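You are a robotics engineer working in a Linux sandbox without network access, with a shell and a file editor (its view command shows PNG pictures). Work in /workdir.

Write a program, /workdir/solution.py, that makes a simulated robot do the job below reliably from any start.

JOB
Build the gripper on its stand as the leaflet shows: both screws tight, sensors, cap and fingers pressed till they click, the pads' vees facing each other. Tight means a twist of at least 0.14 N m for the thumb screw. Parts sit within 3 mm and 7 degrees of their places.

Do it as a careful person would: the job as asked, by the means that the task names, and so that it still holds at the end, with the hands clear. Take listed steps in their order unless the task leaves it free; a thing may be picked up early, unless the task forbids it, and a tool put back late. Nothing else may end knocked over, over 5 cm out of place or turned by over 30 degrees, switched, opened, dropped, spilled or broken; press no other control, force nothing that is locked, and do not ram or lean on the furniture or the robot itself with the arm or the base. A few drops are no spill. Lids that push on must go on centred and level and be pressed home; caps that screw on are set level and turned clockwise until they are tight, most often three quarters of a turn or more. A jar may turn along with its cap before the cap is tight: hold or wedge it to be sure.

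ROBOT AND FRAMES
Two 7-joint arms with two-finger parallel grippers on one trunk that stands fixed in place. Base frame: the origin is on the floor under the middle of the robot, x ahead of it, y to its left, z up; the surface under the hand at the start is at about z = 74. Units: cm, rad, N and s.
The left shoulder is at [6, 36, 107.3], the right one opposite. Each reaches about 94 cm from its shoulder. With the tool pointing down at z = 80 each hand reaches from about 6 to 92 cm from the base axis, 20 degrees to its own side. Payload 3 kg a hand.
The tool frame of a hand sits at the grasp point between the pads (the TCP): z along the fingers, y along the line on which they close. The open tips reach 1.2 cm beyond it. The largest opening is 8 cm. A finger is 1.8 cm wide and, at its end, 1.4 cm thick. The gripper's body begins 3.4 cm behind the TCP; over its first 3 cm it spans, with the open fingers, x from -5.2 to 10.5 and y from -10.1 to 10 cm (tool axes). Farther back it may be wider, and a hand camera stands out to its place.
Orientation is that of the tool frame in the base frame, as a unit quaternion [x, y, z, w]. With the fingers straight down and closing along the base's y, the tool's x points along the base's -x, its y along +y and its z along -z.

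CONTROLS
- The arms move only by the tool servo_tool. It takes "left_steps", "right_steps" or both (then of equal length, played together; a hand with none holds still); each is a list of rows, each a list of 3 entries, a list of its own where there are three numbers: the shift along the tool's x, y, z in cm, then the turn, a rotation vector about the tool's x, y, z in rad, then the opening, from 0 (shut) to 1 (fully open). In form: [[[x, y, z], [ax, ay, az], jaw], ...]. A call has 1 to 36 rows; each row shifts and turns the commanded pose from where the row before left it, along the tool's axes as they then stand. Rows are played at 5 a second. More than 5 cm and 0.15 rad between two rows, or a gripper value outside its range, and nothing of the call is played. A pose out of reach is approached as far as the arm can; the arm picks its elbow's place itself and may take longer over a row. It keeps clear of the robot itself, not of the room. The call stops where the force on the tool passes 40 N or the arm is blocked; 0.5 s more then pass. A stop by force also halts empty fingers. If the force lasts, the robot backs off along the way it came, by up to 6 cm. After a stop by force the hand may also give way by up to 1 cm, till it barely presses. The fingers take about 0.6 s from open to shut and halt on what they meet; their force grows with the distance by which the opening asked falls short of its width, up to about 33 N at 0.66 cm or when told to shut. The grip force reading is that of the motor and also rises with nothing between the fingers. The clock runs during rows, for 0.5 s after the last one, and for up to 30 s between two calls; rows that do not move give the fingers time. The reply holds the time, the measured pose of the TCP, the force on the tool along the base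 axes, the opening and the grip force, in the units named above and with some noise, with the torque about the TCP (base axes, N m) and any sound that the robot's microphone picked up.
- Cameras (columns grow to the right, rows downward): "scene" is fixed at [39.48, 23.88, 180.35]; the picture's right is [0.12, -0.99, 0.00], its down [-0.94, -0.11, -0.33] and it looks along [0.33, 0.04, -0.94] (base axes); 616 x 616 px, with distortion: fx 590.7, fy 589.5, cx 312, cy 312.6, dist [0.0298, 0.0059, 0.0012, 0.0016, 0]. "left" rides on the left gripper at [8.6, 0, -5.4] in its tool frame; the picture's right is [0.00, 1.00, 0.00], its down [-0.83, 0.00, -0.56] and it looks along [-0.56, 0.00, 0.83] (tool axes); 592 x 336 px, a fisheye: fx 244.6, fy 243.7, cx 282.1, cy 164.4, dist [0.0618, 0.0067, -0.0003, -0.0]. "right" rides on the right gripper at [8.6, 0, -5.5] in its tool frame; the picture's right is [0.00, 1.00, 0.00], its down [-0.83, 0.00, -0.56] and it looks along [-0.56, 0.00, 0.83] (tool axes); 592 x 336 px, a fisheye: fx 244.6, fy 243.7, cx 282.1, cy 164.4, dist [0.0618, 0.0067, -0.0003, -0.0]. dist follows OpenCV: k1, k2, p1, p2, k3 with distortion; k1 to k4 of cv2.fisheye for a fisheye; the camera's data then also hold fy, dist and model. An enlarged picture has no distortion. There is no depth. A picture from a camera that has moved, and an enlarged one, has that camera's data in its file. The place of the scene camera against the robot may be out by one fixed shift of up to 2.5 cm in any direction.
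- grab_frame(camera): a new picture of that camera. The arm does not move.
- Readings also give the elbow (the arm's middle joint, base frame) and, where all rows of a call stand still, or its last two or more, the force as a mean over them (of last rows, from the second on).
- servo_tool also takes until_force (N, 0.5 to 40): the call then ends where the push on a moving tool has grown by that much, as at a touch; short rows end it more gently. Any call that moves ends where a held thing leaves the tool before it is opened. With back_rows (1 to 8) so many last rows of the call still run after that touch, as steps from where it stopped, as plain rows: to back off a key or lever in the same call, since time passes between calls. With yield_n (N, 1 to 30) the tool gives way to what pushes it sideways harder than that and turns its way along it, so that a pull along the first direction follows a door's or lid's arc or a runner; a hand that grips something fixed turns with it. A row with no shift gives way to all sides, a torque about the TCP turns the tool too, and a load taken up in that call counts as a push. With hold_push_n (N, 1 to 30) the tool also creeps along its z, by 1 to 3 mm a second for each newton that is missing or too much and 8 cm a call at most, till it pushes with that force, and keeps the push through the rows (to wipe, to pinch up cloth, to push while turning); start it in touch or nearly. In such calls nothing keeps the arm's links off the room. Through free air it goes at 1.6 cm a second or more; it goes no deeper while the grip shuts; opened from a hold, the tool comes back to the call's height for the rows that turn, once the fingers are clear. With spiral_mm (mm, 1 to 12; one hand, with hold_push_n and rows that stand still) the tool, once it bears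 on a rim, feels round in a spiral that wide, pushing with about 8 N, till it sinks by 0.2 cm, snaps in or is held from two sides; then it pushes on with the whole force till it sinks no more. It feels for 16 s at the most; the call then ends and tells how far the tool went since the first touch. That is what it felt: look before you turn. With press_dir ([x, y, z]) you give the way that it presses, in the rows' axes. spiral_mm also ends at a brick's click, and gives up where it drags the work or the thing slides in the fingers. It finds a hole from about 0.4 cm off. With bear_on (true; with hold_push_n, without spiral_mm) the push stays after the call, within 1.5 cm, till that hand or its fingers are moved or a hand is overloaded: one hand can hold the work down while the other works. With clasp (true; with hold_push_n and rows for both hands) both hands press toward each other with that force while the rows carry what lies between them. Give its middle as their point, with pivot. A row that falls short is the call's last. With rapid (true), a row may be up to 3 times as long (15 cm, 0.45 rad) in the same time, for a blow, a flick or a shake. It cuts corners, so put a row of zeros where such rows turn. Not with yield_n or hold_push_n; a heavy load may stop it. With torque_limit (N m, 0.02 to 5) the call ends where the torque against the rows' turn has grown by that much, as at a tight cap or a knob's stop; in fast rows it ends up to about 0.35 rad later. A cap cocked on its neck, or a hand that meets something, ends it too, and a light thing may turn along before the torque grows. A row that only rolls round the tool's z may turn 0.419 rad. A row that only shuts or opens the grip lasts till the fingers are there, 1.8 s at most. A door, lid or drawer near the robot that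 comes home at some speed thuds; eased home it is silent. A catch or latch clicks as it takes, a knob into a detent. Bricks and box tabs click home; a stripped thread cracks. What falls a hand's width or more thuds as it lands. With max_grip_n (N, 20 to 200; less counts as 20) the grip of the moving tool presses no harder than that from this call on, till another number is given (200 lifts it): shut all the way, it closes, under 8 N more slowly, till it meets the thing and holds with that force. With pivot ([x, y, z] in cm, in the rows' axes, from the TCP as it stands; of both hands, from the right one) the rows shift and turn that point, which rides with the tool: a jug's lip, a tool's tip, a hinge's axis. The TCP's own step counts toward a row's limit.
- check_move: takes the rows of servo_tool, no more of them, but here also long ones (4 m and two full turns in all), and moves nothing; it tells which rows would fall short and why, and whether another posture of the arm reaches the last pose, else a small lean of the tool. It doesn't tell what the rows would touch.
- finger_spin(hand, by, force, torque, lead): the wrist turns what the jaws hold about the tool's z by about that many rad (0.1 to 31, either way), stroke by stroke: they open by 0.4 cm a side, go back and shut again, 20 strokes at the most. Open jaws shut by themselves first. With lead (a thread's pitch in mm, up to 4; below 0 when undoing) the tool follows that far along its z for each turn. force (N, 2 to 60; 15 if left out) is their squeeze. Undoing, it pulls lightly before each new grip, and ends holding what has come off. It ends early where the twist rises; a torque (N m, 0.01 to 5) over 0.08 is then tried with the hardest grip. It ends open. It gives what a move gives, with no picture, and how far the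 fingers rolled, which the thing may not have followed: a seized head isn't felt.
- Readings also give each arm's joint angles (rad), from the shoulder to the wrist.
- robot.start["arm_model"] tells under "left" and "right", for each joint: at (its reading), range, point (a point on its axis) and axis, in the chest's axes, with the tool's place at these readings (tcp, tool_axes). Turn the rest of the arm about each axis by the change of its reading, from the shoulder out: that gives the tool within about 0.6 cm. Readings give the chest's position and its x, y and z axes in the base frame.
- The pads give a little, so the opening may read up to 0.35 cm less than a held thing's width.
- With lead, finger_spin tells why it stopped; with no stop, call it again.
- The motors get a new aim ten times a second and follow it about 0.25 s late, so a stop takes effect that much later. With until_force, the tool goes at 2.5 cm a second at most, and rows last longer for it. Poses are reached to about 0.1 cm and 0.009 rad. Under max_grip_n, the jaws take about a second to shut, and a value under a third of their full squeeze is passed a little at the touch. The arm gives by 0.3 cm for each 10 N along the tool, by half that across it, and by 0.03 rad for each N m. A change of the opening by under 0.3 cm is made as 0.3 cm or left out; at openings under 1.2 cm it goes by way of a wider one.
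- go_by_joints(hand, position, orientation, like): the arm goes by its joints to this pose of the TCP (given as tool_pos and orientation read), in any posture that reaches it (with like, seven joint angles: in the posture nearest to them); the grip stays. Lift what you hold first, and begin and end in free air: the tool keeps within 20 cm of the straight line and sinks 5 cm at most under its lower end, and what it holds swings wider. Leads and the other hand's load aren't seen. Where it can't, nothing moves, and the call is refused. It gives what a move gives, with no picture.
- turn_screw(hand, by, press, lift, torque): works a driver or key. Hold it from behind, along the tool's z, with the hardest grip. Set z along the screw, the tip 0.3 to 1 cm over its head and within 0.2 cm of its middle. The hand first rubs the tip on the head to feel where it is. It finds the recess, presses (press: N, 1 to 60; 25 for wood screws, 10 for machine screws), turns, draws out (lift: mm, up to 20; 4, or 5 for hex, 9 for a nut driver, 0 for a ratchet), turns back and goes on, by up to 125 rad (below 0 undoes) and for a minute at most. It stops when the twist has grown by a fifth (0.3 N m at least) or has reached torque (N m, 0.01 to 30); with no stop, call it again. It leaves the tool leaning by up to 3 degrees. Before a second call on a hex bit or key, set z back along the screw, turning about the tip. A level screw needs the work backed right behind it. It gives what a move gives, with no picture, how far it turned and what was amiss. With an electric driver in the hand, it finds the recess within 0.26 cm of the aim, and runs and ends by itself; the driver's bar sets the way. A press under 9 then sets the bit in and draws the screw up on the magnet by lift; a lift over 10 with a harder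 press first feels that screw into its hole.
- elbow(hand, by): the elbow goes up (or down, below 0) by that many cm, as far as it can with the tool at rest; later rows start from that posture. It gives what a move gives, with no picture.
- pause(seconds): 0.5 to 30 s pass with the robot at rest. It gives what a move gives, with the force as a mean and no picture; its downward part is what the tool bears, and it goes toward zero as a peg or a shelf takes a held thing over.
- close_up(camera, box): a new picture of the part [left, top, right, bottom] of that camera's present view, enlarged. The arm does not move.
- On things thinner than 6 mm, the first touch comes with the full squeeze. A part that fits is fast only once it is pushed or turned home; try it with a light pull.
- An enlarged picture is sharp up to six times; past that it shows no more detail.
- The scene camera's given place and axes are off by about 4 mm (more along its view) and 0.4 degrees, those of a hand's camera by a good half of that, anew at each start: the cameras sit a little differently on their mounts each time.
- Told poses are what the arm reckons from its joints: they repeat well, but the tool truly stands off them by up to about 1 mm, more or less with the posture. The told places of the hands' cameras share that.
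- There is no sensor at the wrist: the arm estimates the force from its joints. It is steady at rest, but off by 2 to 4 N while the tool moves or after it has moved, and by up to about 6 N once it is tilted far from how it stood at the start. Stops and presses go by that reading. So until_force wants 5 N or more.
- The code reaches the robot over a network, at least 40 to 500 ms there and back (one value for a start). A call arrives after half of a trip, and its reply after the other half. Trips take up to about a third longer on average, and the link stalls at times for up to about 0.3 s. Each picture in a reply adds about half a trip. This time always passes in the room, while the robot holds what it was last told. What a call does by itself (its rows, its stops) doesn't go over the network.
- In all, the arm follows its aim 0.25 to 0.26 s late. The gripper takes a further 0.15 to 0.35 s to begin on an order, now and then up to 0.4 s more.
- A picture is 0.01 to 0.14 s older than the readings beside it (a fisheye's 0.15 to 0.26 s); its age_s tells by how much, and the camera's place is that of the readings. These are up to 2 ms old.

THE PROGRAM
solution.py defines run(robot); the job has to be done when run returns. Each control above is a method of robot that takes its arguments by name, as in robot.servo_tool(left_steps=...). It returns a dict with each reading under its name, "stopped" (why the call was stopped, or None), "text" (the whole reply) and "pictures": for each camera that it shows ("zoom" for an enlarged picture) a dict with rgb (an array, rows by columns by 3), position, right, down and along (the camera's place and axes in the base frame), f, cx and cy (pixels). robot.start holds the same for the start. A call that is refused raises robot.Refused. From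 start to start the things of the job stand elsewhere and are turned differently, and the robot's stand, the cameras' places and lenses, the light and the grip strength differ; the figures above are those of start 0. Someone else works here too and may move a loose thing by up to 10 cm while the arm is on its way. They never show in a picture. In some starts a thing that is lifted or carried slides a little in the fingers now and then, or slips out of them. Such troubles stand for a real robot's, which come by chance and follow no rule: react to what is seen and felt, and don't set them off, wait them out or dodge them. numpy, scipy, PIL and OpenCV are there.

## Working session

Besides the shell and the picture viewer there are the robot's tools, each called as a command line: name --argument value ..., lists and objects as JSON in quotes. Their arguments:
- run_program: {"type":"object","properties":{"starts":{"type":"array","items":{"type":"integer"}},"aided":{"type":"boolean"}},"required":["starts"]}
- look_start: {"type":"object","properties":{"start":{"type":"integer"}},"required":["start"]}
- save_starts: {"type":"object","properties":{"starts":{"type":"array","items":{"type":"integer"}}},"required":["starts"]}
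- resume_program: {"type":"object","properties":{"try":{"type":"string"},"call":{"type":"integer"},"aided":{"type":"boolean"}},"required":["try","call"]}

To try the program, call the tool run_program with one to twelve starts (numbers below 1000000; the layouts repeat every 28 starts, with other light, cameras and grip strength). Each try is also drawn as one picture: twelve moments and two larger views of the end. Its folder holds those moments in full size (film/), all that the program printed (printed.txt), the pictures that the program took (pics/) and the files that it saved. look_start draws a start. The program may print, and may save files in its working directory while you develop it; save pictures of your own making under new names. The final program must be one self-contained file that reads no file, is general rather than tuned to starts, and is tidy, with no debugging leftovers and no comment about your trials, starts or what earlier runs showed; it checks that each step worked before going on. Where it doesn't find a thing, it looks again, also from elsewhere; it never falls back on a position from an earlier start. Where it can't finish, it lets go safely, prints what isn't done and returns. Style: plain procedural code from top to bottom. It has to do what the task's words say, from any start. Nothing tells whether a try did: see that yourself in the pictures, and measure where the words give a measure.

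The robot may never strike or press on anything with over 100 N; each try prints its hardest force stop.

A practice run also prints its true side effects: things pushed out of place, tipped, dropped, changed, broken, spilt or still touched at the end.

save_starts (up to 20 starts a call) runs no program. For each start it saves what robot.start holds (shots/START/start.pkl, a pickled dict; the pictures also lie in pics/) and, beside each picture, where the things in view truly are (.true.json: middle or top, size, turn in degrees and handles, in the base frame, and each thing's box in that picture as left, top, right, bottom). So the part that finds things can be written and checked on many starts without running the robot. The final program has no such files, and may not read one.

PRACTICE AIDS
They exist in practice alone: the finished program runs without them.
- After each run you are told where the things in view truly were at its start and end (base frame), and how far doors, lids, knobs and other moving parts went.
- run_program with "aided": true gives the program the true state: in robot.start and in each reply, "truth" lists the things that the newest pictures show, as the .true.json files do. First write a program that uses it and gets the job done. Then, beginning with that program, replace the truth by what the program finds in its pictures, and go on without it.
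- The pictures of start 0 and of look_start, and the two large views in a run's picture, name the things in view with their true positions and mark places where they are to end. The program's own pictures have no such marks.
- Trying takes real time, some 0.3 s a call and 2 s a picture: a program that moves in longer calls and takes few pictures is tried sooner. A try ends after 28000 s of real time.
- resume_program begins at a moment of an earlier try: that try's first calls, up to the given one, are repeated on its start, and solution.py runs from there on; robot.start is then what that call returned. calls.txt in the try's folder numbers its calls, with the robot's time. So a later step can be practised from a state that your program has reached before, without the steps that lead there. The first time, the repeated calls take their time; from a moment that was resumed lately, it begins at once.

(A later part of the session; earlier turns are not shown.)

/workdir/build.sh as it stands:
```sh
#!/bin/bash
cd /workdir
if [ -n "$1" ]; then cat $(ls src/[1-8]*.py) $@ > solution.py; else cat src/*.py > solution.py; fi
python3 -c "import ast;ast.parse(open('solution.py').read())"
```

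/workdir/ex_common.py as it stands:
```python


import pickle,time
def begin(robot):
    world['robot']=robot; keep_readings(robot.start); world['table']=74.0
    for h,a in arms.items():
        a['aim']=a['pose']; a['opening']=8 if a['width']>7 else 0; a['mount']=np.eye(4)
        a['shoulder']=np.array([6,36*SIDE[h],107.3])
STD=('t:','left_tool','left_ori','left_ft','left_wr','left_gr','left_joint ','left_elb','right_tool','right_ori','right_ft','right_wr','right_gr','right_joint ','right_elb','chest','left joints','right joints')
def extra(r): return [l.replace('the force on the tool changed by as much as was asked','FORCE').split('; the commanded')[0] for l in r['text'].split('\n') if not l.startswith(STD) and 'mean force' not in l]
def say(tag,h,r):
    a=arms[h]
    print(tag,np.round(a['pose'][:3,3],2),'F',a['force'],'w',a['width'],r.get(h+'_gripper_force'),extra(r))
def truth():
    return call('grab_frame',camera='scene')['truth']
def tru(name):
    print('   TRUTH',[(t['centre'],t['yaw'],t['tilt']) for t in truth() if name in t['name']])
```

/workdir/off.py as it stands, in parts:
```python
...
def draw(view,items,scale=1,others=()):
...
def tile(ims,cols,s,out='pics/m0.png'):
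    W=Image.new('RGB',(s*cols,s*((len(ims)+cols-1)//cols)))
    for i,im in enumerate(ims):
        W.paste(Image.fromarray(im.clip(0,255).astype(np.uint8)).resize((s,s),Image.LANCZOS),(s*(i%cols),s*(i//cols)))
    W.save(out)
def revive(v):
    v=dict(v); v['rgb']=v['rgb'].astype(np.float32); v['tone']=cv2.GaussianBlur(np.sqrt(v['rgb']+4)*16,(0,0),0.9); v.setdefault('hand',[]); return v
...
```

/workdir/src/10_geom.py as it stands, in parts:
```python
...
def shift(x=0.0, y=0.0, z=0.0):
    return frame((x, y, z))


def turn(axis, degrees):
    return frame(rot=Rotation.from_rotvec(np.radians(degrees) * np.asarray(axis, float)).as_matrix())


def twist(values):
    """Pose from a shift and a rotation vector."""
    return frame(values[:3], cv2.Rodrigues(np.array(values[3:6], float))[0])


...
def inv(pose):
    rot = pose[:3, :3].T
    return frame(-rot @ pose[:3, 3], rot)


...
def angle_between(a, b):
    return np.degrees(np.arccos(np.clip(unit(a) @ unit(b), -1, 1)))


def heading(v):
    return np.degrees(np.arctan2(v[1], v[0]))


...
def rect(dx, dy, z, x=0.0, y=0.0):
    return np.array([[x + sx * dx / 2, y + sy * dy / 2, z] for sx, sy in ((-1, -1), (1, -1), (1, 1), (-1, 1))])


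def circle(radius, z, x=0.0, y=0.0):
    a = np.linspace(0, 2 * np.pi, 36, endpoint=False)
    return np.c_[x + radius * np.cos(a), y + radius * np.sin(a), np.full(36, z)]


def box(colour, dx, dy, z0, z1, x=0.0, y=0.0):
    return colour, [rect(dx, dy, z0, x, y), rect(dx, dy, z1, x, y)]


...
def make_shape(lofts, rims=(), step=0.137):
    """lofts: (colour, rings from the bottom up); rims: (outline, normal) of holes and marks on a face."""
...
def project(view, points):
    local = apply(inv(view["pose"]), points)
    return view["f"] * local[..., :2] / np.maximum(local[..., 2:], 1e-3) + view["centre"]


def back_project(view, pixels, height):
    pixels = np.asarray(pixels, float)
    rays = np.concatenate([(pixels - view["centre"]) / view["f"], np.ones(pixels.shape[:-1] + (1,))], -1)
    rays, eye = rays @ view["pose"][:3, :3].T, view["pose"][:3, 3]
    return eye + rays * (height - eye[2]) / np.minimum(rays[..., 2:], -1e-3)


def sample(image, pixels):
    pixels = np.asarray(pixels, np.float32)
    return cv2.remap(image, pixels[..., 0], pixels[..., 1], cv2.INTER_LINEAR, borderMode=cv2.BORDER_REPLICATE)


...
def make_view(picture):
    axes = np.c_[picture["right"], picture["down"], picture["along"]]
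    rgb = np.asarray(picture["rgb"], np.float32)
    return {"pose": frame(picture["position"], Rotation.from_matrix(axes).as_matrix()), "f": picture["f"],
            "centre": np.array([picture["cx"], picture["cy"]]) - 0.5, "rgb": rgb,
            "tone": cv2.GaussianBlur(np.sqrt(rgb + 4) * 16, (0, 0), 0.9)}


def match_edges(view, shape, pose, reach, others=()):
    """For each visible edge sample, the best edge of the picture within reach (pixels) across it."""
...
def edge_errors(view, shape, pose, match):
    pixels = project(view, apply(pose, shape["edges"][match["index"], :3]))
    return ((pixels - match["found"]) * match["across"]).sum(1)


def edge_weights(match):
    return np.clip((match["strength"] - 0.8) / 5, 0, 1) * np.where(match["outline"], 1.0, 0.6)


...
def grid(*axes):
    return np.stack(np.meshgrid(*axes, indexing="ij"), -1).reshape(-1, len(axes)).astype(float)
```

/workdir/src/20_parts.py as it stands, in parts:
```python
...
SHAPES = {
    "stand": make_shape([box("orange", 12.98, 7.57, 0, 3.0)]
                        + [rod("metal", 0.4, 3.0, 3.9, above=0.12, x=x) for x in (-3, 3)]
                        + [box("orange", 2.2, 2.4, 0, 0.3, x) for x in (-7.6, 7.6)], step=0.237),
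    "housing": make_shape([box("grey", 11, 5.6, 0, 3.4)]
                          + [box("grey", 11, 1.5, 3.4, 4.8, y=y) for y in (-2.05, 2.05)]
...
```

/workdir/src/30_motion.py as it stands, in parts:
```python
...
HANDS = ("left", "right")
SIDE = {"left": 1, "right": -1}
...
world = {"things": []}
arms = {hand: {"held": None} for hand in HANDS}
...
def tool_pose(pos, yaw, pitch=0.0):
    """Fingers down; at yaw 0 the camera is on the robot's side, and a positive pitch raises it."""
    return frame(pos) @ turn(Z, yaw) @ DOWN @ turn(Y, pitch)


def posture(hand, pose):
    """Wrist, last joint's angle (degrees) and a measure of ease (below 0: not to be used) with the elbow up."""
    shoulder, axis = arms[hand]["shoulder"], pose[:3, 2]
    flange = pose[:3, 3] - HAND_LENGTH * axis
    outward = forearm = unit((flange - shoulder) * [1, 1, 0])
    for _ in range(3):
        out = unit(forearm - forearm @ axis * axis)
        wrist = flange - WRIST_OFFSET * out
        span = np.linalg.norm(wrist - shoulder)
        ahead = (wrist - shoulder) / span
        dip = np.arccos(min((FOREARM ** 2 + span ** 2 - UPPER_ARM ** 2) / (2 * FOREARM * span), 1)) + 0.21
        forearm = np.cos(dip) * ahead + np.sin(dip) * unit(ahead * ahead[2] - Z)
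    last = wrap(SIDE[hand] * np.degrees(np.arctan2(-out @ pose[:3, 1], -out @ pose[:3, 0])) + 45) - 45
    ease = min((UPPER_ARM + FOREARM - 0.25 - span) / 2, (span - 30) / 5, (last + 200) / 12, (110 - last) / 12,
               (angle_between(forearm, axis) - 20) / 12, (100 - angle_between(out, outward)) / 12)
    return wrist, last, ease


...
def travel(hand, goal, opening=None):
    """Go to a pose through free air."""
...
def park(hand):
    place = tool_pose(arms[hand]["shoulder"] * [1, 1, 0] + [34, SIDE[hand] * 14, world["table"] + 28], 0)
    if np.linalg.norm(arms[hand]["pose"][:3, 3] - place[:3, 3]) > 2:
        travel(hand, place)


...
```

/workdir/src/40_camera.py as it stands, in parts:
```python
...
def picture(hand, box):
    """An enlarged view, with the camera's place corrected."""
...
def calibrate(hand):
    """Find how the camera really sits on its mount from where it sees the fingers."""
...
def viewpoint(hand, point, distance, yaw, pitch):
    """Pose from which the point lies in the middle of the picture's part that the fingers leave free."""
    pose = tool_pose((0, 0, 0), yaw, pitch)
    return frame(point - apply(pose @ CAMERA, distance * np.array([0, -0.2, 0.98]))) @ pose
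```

View /workdir/pics/m0.png

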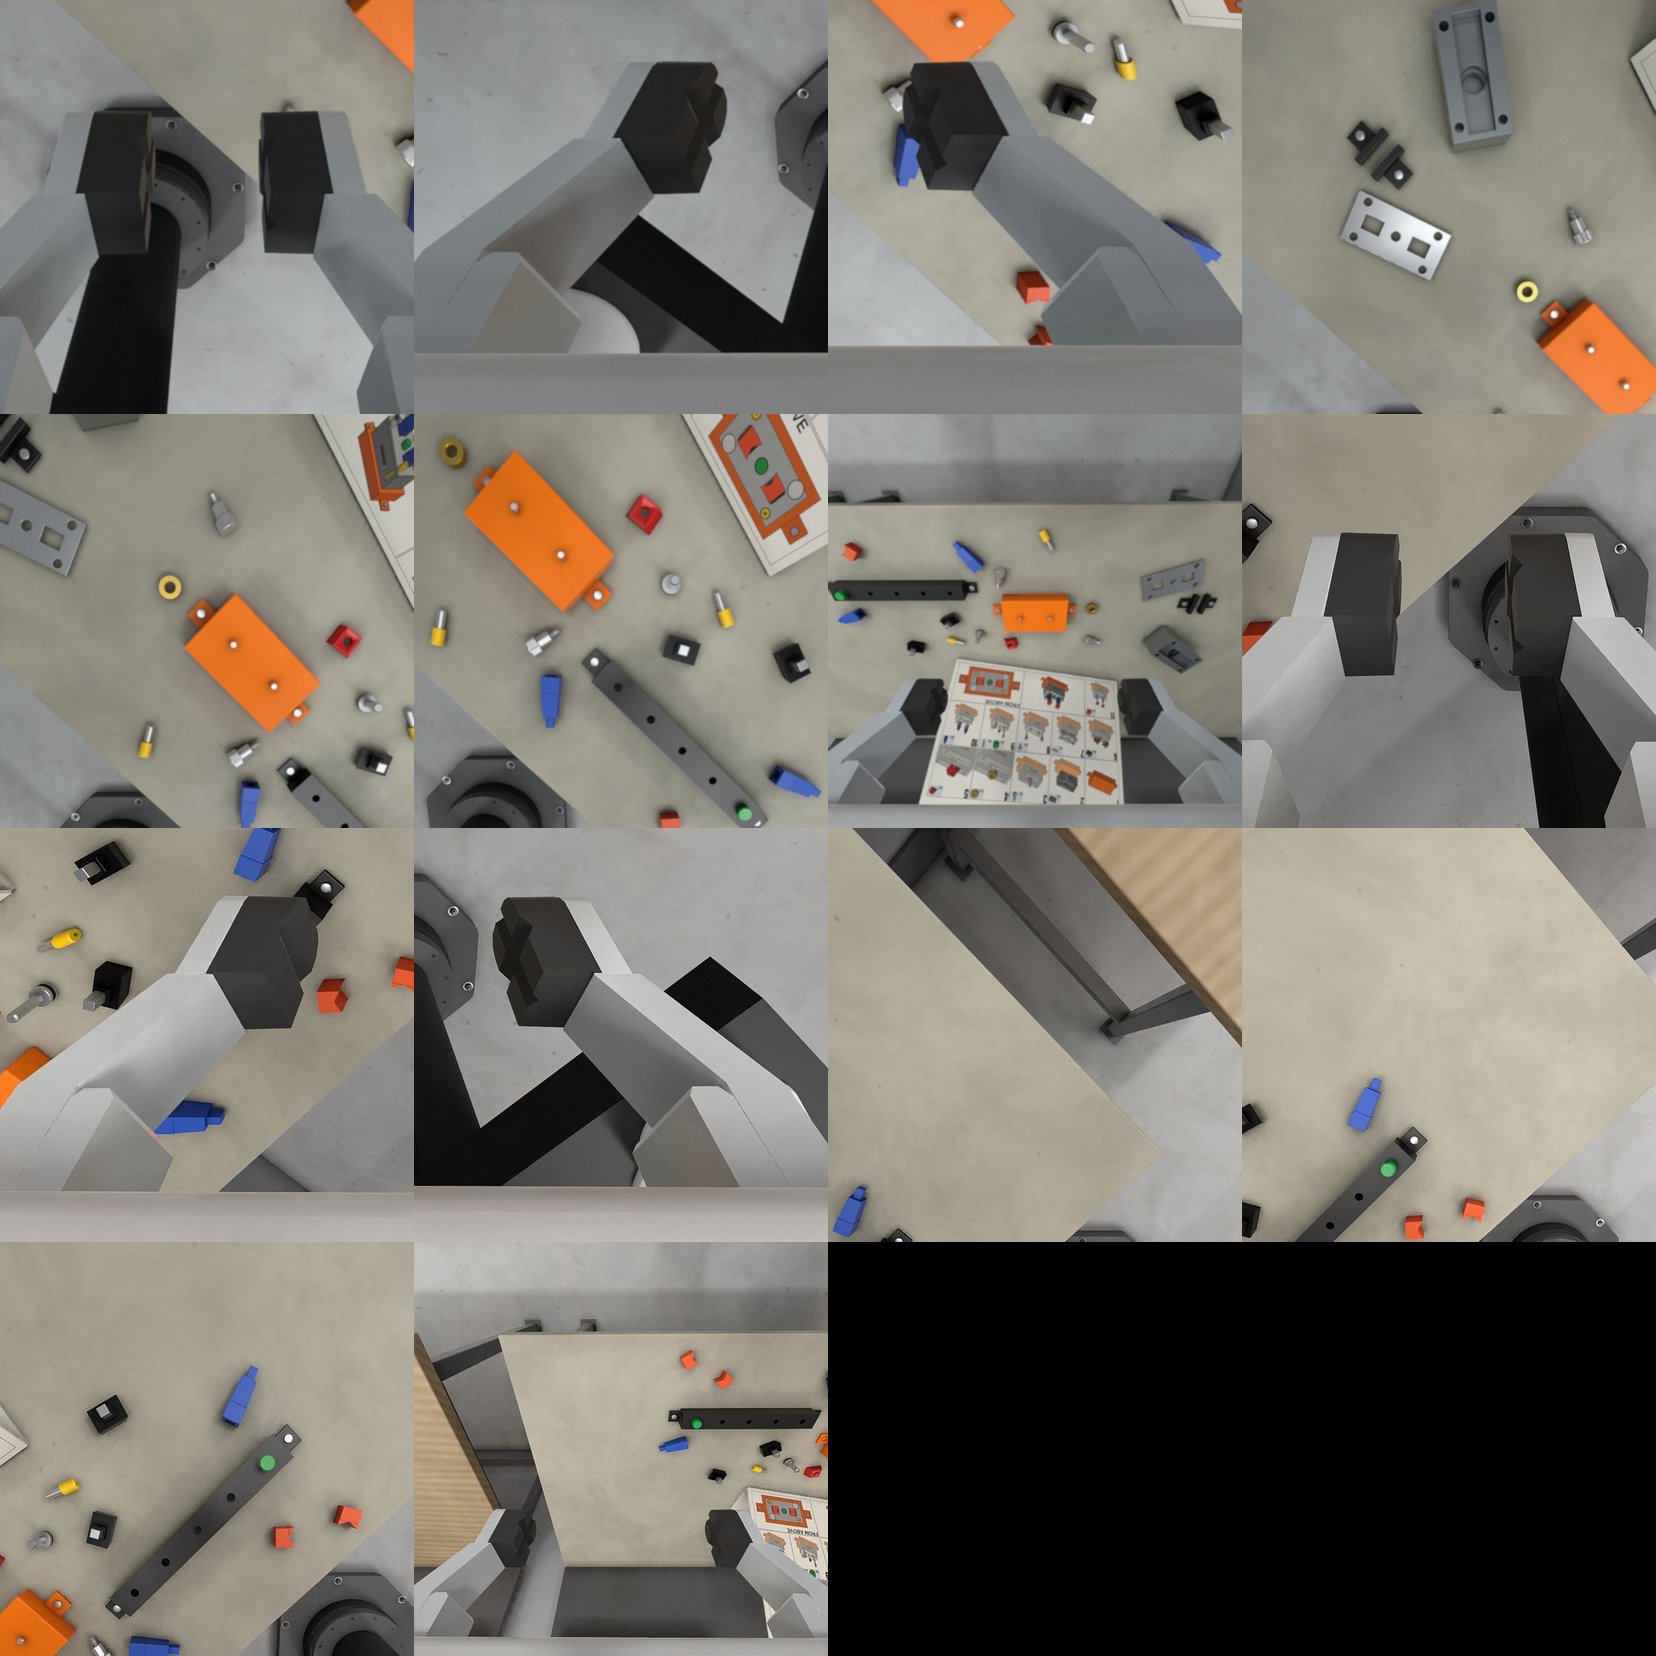

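```bash
cd /workdir && cat > v.py <<'E'
from off import *
D=pickle.load(open('runs/013_start0/D.pkl','rb'))
D6=pickle.load(open('runs/006_start0/D.pkl','rb'))
print(list(D6)[:80])
def ortho(v,z,x0,x1,y0,y1,s):
    g=grid(np.arange(x1,x0,-1/s),np.arange(y1,y0,-1/s)); n=len(np.arange(x1,x0,-1/s))
    return sample(v['rgb'],project(v,np.c_[g,np.full(len(g),z)]).reshape(n,-1,2))
S=[revive(v) for v in D['survey']]
a=ortho(S[0],74,64,80,45,61,37); b=cv2.resize(revive(D['left'])['rgb'],(592,592))
k=[k for k in D6 if k[0]=='cover plate']
tile([a,b,ortho(S[5],76.6,52,84,-17,15,18.5)]+[D6[i]['rgb'] for i in k[:3]],3,592)
E
python3 v.py
```

```text
[('hand', 0), ('hand', 90), ('tip', 90), ('tip', 0), ('base jaw', -60, -25), ('base jaw', 30, -25), ('base jaw', 0, 25), ('steel piston', -60, -25), ('steel piston', 30, -25), ('steel piston', 0, 25), ('yellow sensor', -60, -25), ('yellow sensor', 30, -25), ('yellow sensor', 0, 25), ('blue finger', -60, -25), ('blue finger', 30, -25), ('blue finger', 0, 25), ('grease cap', -60, -25), ('grease cap', 30, -25), ('grease cap', 0, 25), ('orange vee pad', -60, -25), ('orange vee pad', 30, -25), ('orange vee pad', 0, 25), ('thumb screw', -60, -20), ('thumb screw', 30, -20), ('thumb screw', 0, 25), ('red wedge', -60, -20), ('red wedge', 30, -20), ('red wedge', 0, 25), ('stand', -60, -20), ('stand', 30, -20), ('stand', 0, 25), ('brass bush', -60, -20), ('brass bush', 30, -20), ('brass bush', 0, 25), ('cover plate', -60, -20), ('cover plate', 30, -20), ('cover plate', 0, 25), ('gripper housing', -60, -20), ('gripper housing', 30, -20), ('gripper housing', 0, 25)]
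```

View /workdir/pics/m0.png

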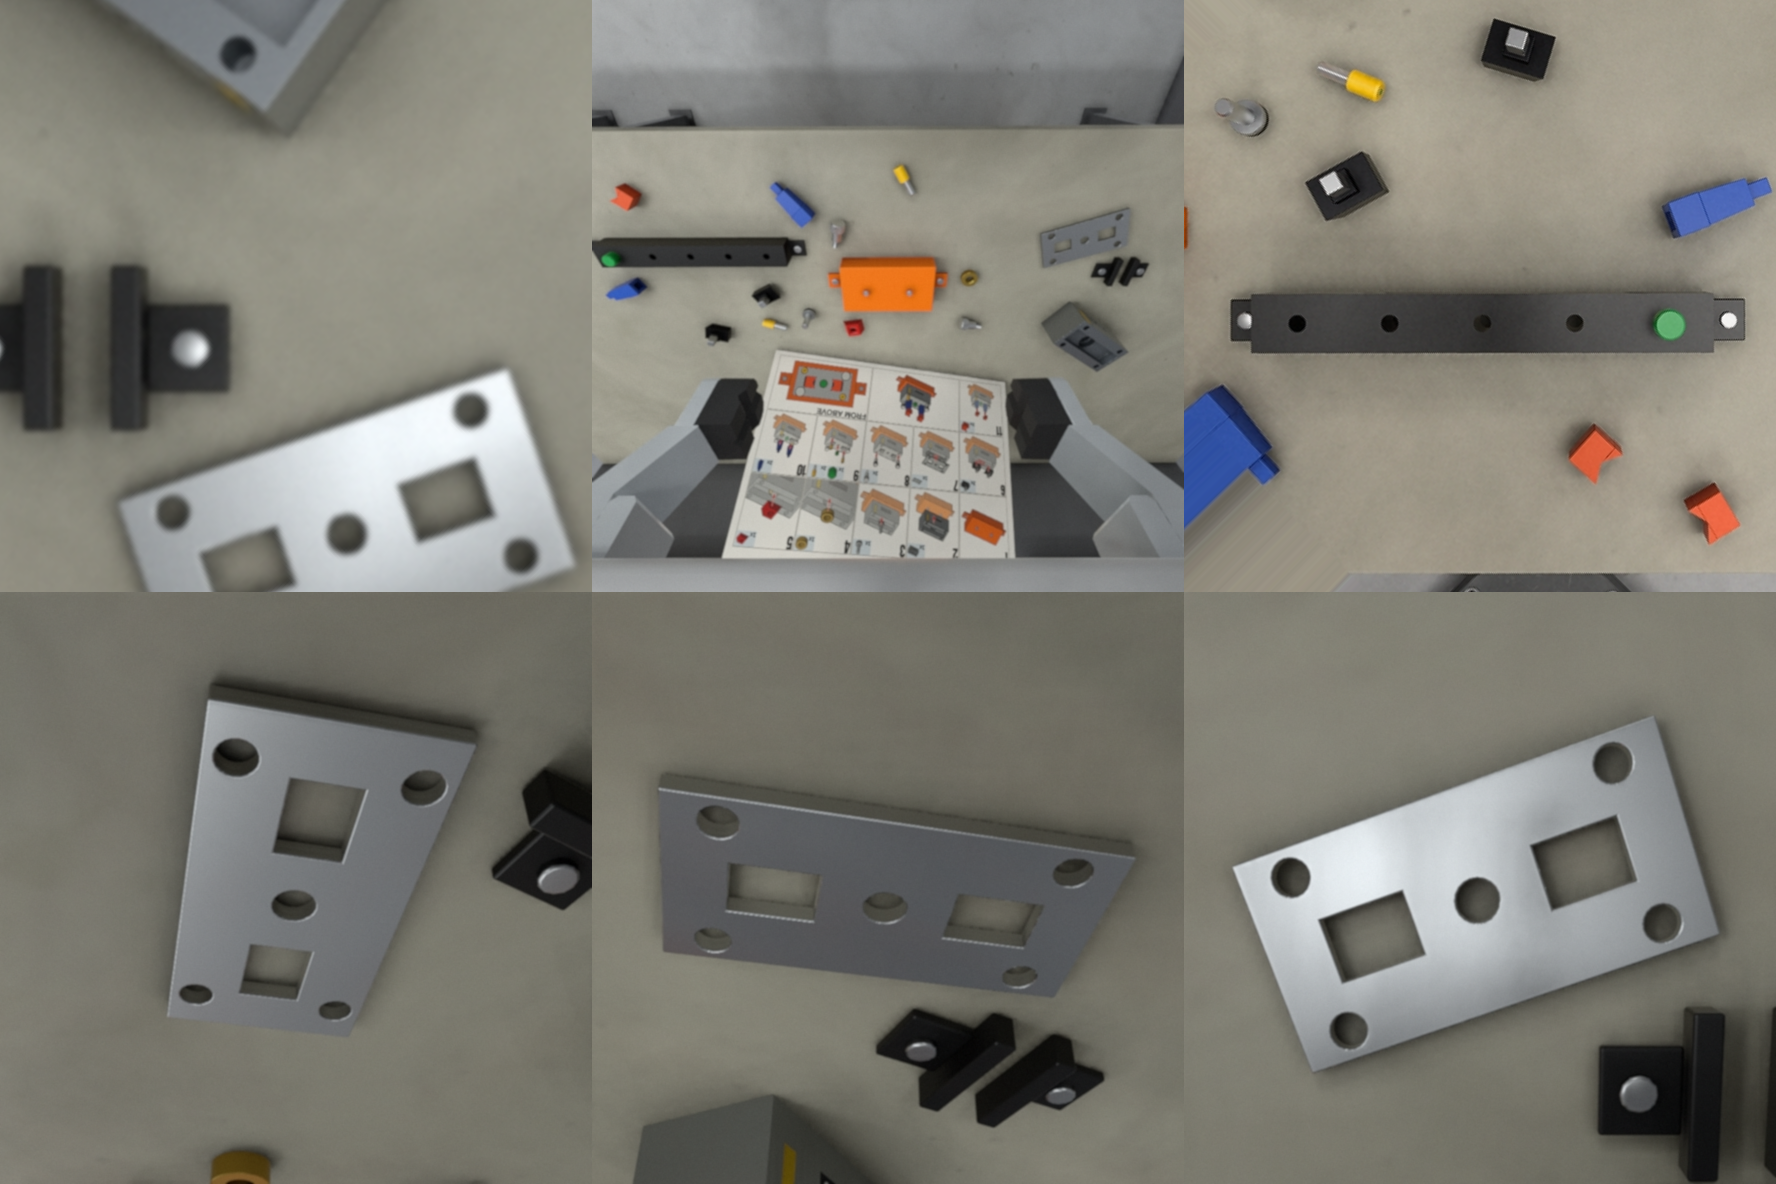

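```bash
cd /workdir && cat > bundle.py <<'E'
from off import *
def solve(obs,val,prior,reach,rounds=5):
    """obs: list of (indices, fn(values[indices]) -> (view,shape,pose,others))"""
    n=len(val); blocks=[]
    for idx,fn in obs:
        v,s,P,o=fn(val[idx]); m=match_edges(v,s,P,reach,o)
        if not len(m['index']): continue
        e0=edge_errors(v,s,P,m); J=[]
        for k in range(len(idx)):
            x=val[idx].copy(); x[k]+=1e-5; v,s,P,o=fn(x); J.append((edge_errors(v,s,P,m)-e0)/1e-5)
        blocks.append((idx,e0,np.array(J).T,edge_weights(m)))
    step=np.zeros(n); scale=reach/3
    for k in range(rounds):
        H=np.diag(prior**-2.); g=val/prior**2
        for idx,e0,J,w0 in blocks:
            w=w0/(1+((e0+J@step[idx])/(scale*(1+2*.4**k)))**2)**2/(4+scale**2)
            H[np.ix_(idx,idx)]+=J.T@(J*w[:,None]); g[idx]+=J.T@(w*e0)
        step=-np.linalg.solve(H,g)
    res=[np.median(abs((e0+J@step[idx])[w>.3])) if (w>.3).any() else 9 for idx,e0,J,w in blocks]
    return val+step,np.array(res),np.sqrt(np.diag(np.linalg.inv(H)))
class Params:
    def __init__(s): s.pr=[]
    def new(s,pr): n=len(s.pr); s.pr+=list(pr); return np.arange(n,len(s.pr))
def fitdims(f,d,dp,P,pp,views,reaches=(10,8,6,4,3,3)):
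    f=lru_cache(100)(f); d=np.array(d)+.0007; n=len(d); Pm=Params(); i=Pm.new(dp); j=Pm.new(pp); obs=[]
    for v in views:
        k=Pm.new([.05]*3+[.001]*3)
        obs.append((np.r_[i,j,k],lambda x,v=v:(dict(v,pose=v['pose']@twist(x[n+6:])),f(*(d+x[:n])),P@twist(x[n:n+6]),v.get('hand',()))))
    pr=np.array(Pm.pr); val=np.zeros(len(pr))
    for r in reaches: val,res,sd=solve(obs,val,pr,r)
    Q=P@twist(val[j]); print(d+val[i],Q[:3,3],heading(Q[:3,0]),res)
    return [draw(v,[(s,Q)],others=o) for v,s,Q,o in(fn(val[idx]) for idx,fn in obs)]
E
cat > v.py <<'E'
from bundle import *
D=pickle.load(open('runs/013_start0/D.pkl','rb')); D6=pickle.load(open('runs/006_start0/D.pkl','rb'))
S=[revive(v) for v in D['survey']]; L=revive(D['left']); R=revive(D['right'])
flat=[.3,.3,.001,1e-4,1e-4,.02]
holder=lambda bx,bw,bl,h,tx,tl,tw,th: make_shape([box('k',bw,bl,0,h,s*bx) for s in(-1,1)]+[box('k',tl,tw,0,th,s*tx) for s in(-1,1)])
a=fitdims(holder,[1.1,.9,4.3,1.15,2.65,2.2,2.3,.3],[.15]*8,shift(70.6,58.7,74)@turn(Z,-90),flat,[S[0],make_view(D6['cover plate',30,-20]),make_view(D6['cover plate',0,25])])
rack=lambda l,w,h,tx,tw,r: make_shape([box('k',l,w,0,h)]+[box('k',2.2,tw,0,.3,s*tx) for s in(-1,1)],[(circle(r,h,x),Z) for x in(-10,-5,0,5)],.3)
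b=fitdims(rack,[25,3.1,2.6,13.6,2.3,.47],[.15]*6,shift(66.6,-1,74)@turn(Z,-90),flat,[S[2],S[5],make_view(D6['grease cap',30,-25]),make_view(D6['grease cap',-60,-25])])
p=back_project(L,[[778-592,351],[1006-592,382]],74); print(p,np.linalg.norm(p[0]-p[1]),heading(p[0]-p[1]))
sc=pickle.load(open('shots/0/start.pkl','rb'))['pictures']['scene']; sv=make_view(sc)
print(back_project(sv,[[233,217],[437,288]],74))
for z in (88,90,92,94,96): q=back_project(sv,[[243,65],[491,131]],z); print(z,q.ravel(),np.linalg.norm(q[0]-q[1]))
tile([a[1],b[2],b[1]],3,500)
E
python3 v.py
```

```text
[1.16 0.76 4.33 1.08 2.67 2.17 2.37 0.29] [70.56 58.49 74.  ] -89.94684915301548 [0.22 0.23 0.25]
[24.96  3.2   2.62 13.62  2.38  0.42] [66.68 -1.07 74.  ] -89.90760859891452 [0.51 0.24 0.18 0.23]
[[87.15  5.89 74.  ]
 [95.7  47.67 74.  ]] 42.642860854768216 -101.57218356839977
[[95.01 46.31 74.  ]
 [84.3   4.62 74.  ]]
88 [120.7   46.7   88.   110.95  -1.38  88.  ] 49.06231721653509
90 [118.94  46.21  90.   109.4   -0.83  90.  ] 47.99978733637191
92 [117.18  45.71  92.   107.86  -0.29  92.  ] 46.93725745620874
94 [115.42  45.22  94.   106.31   0.26  94.  ] 45.87472757604555
96 [113.67  44.73  96.   104.76   0.81  96.  ] 44.81219769588237
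```

View /workdir/pics/m0.png

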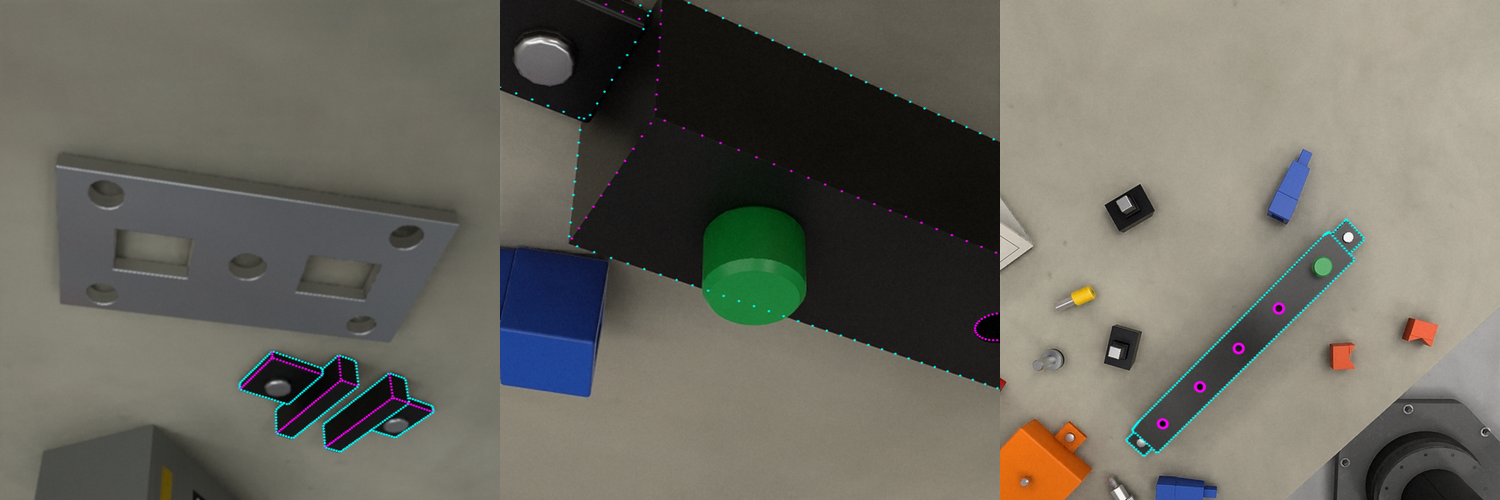

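```bash
cd /workdir && python3 - <<'E'
s=open('src/20_parts.py').read()
s=s.replace('''    "housing":''','''    "rack": make_shape([box("black", 25, 3.2, 0, 2.6)] + [box("black", 2.2, 2.4, 0, 0.3, x) for x in (-13.6, 13.6)],
                       step=0.237),
    "rest": make_shape([box("black", 0.8, 4.35, 0, 1.1, x) for x in (-1.15, 1.15)]
                       + [box("black", 2.2, 2.4, 0, 0.3, x) for x in (-2.65, 2.65)]),
    "leaflet": make_shape([("white", [rect(42.7, 24, 0, y=12), rect(42.7, 0.4, 25.5, y=15.7)])], step=0.437),
    "housing":''',1)
open('src/20_parts.py','w').write(s)
s=open('src/30_motion.py').read()
s=s.replace("(100 - angle_between(out, outward)) / 12","(78 - angle_between(out, outward)) / 12")
open('src/30_motion.py','w').write(s)
E
cat > ex.py <<'E'
def run(robot):
    begin(robot); D={'survey':[],'wide':[]}
    world['things']=[{'shape':SHAPES['stand'],'pose':shift(72,25,74)@turn(Z,-90)}]
    for h in HANDS:
        arms[h]['lens']=robot.start['pictures'][h]; park(h)
    for h in HANDS:
        travel(h,tool_pose([58,SIDE[h]*18,112],0,-8),8)
        print(h,round(calibrate(h),2),np.round(arms[h]['mount'][:3,3],2))
        D['wide'].append(picture(h,(114,0,450,336)))
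        for y in (12,30,48) if h=='left' else(-6,-24,-42):
            travel(h,viewpoint(h,np.array([70,y,74.]),42,-SIDE[h]*135,22),8)
            D['survey'].append(picture(h,(170,0,395,225)))
        park(h)
    for k in D:
        for v in D[k]: v['tool']=v['hand'][0][1]; del v['hand'],v['tone']; v['rgb']=v['rgb'].astype(np.uint8)
    pickle.dump(D,open('D.pkl','wb'))
E
./build.sh ex_common.py ex.py
```

```text
(no output)
```

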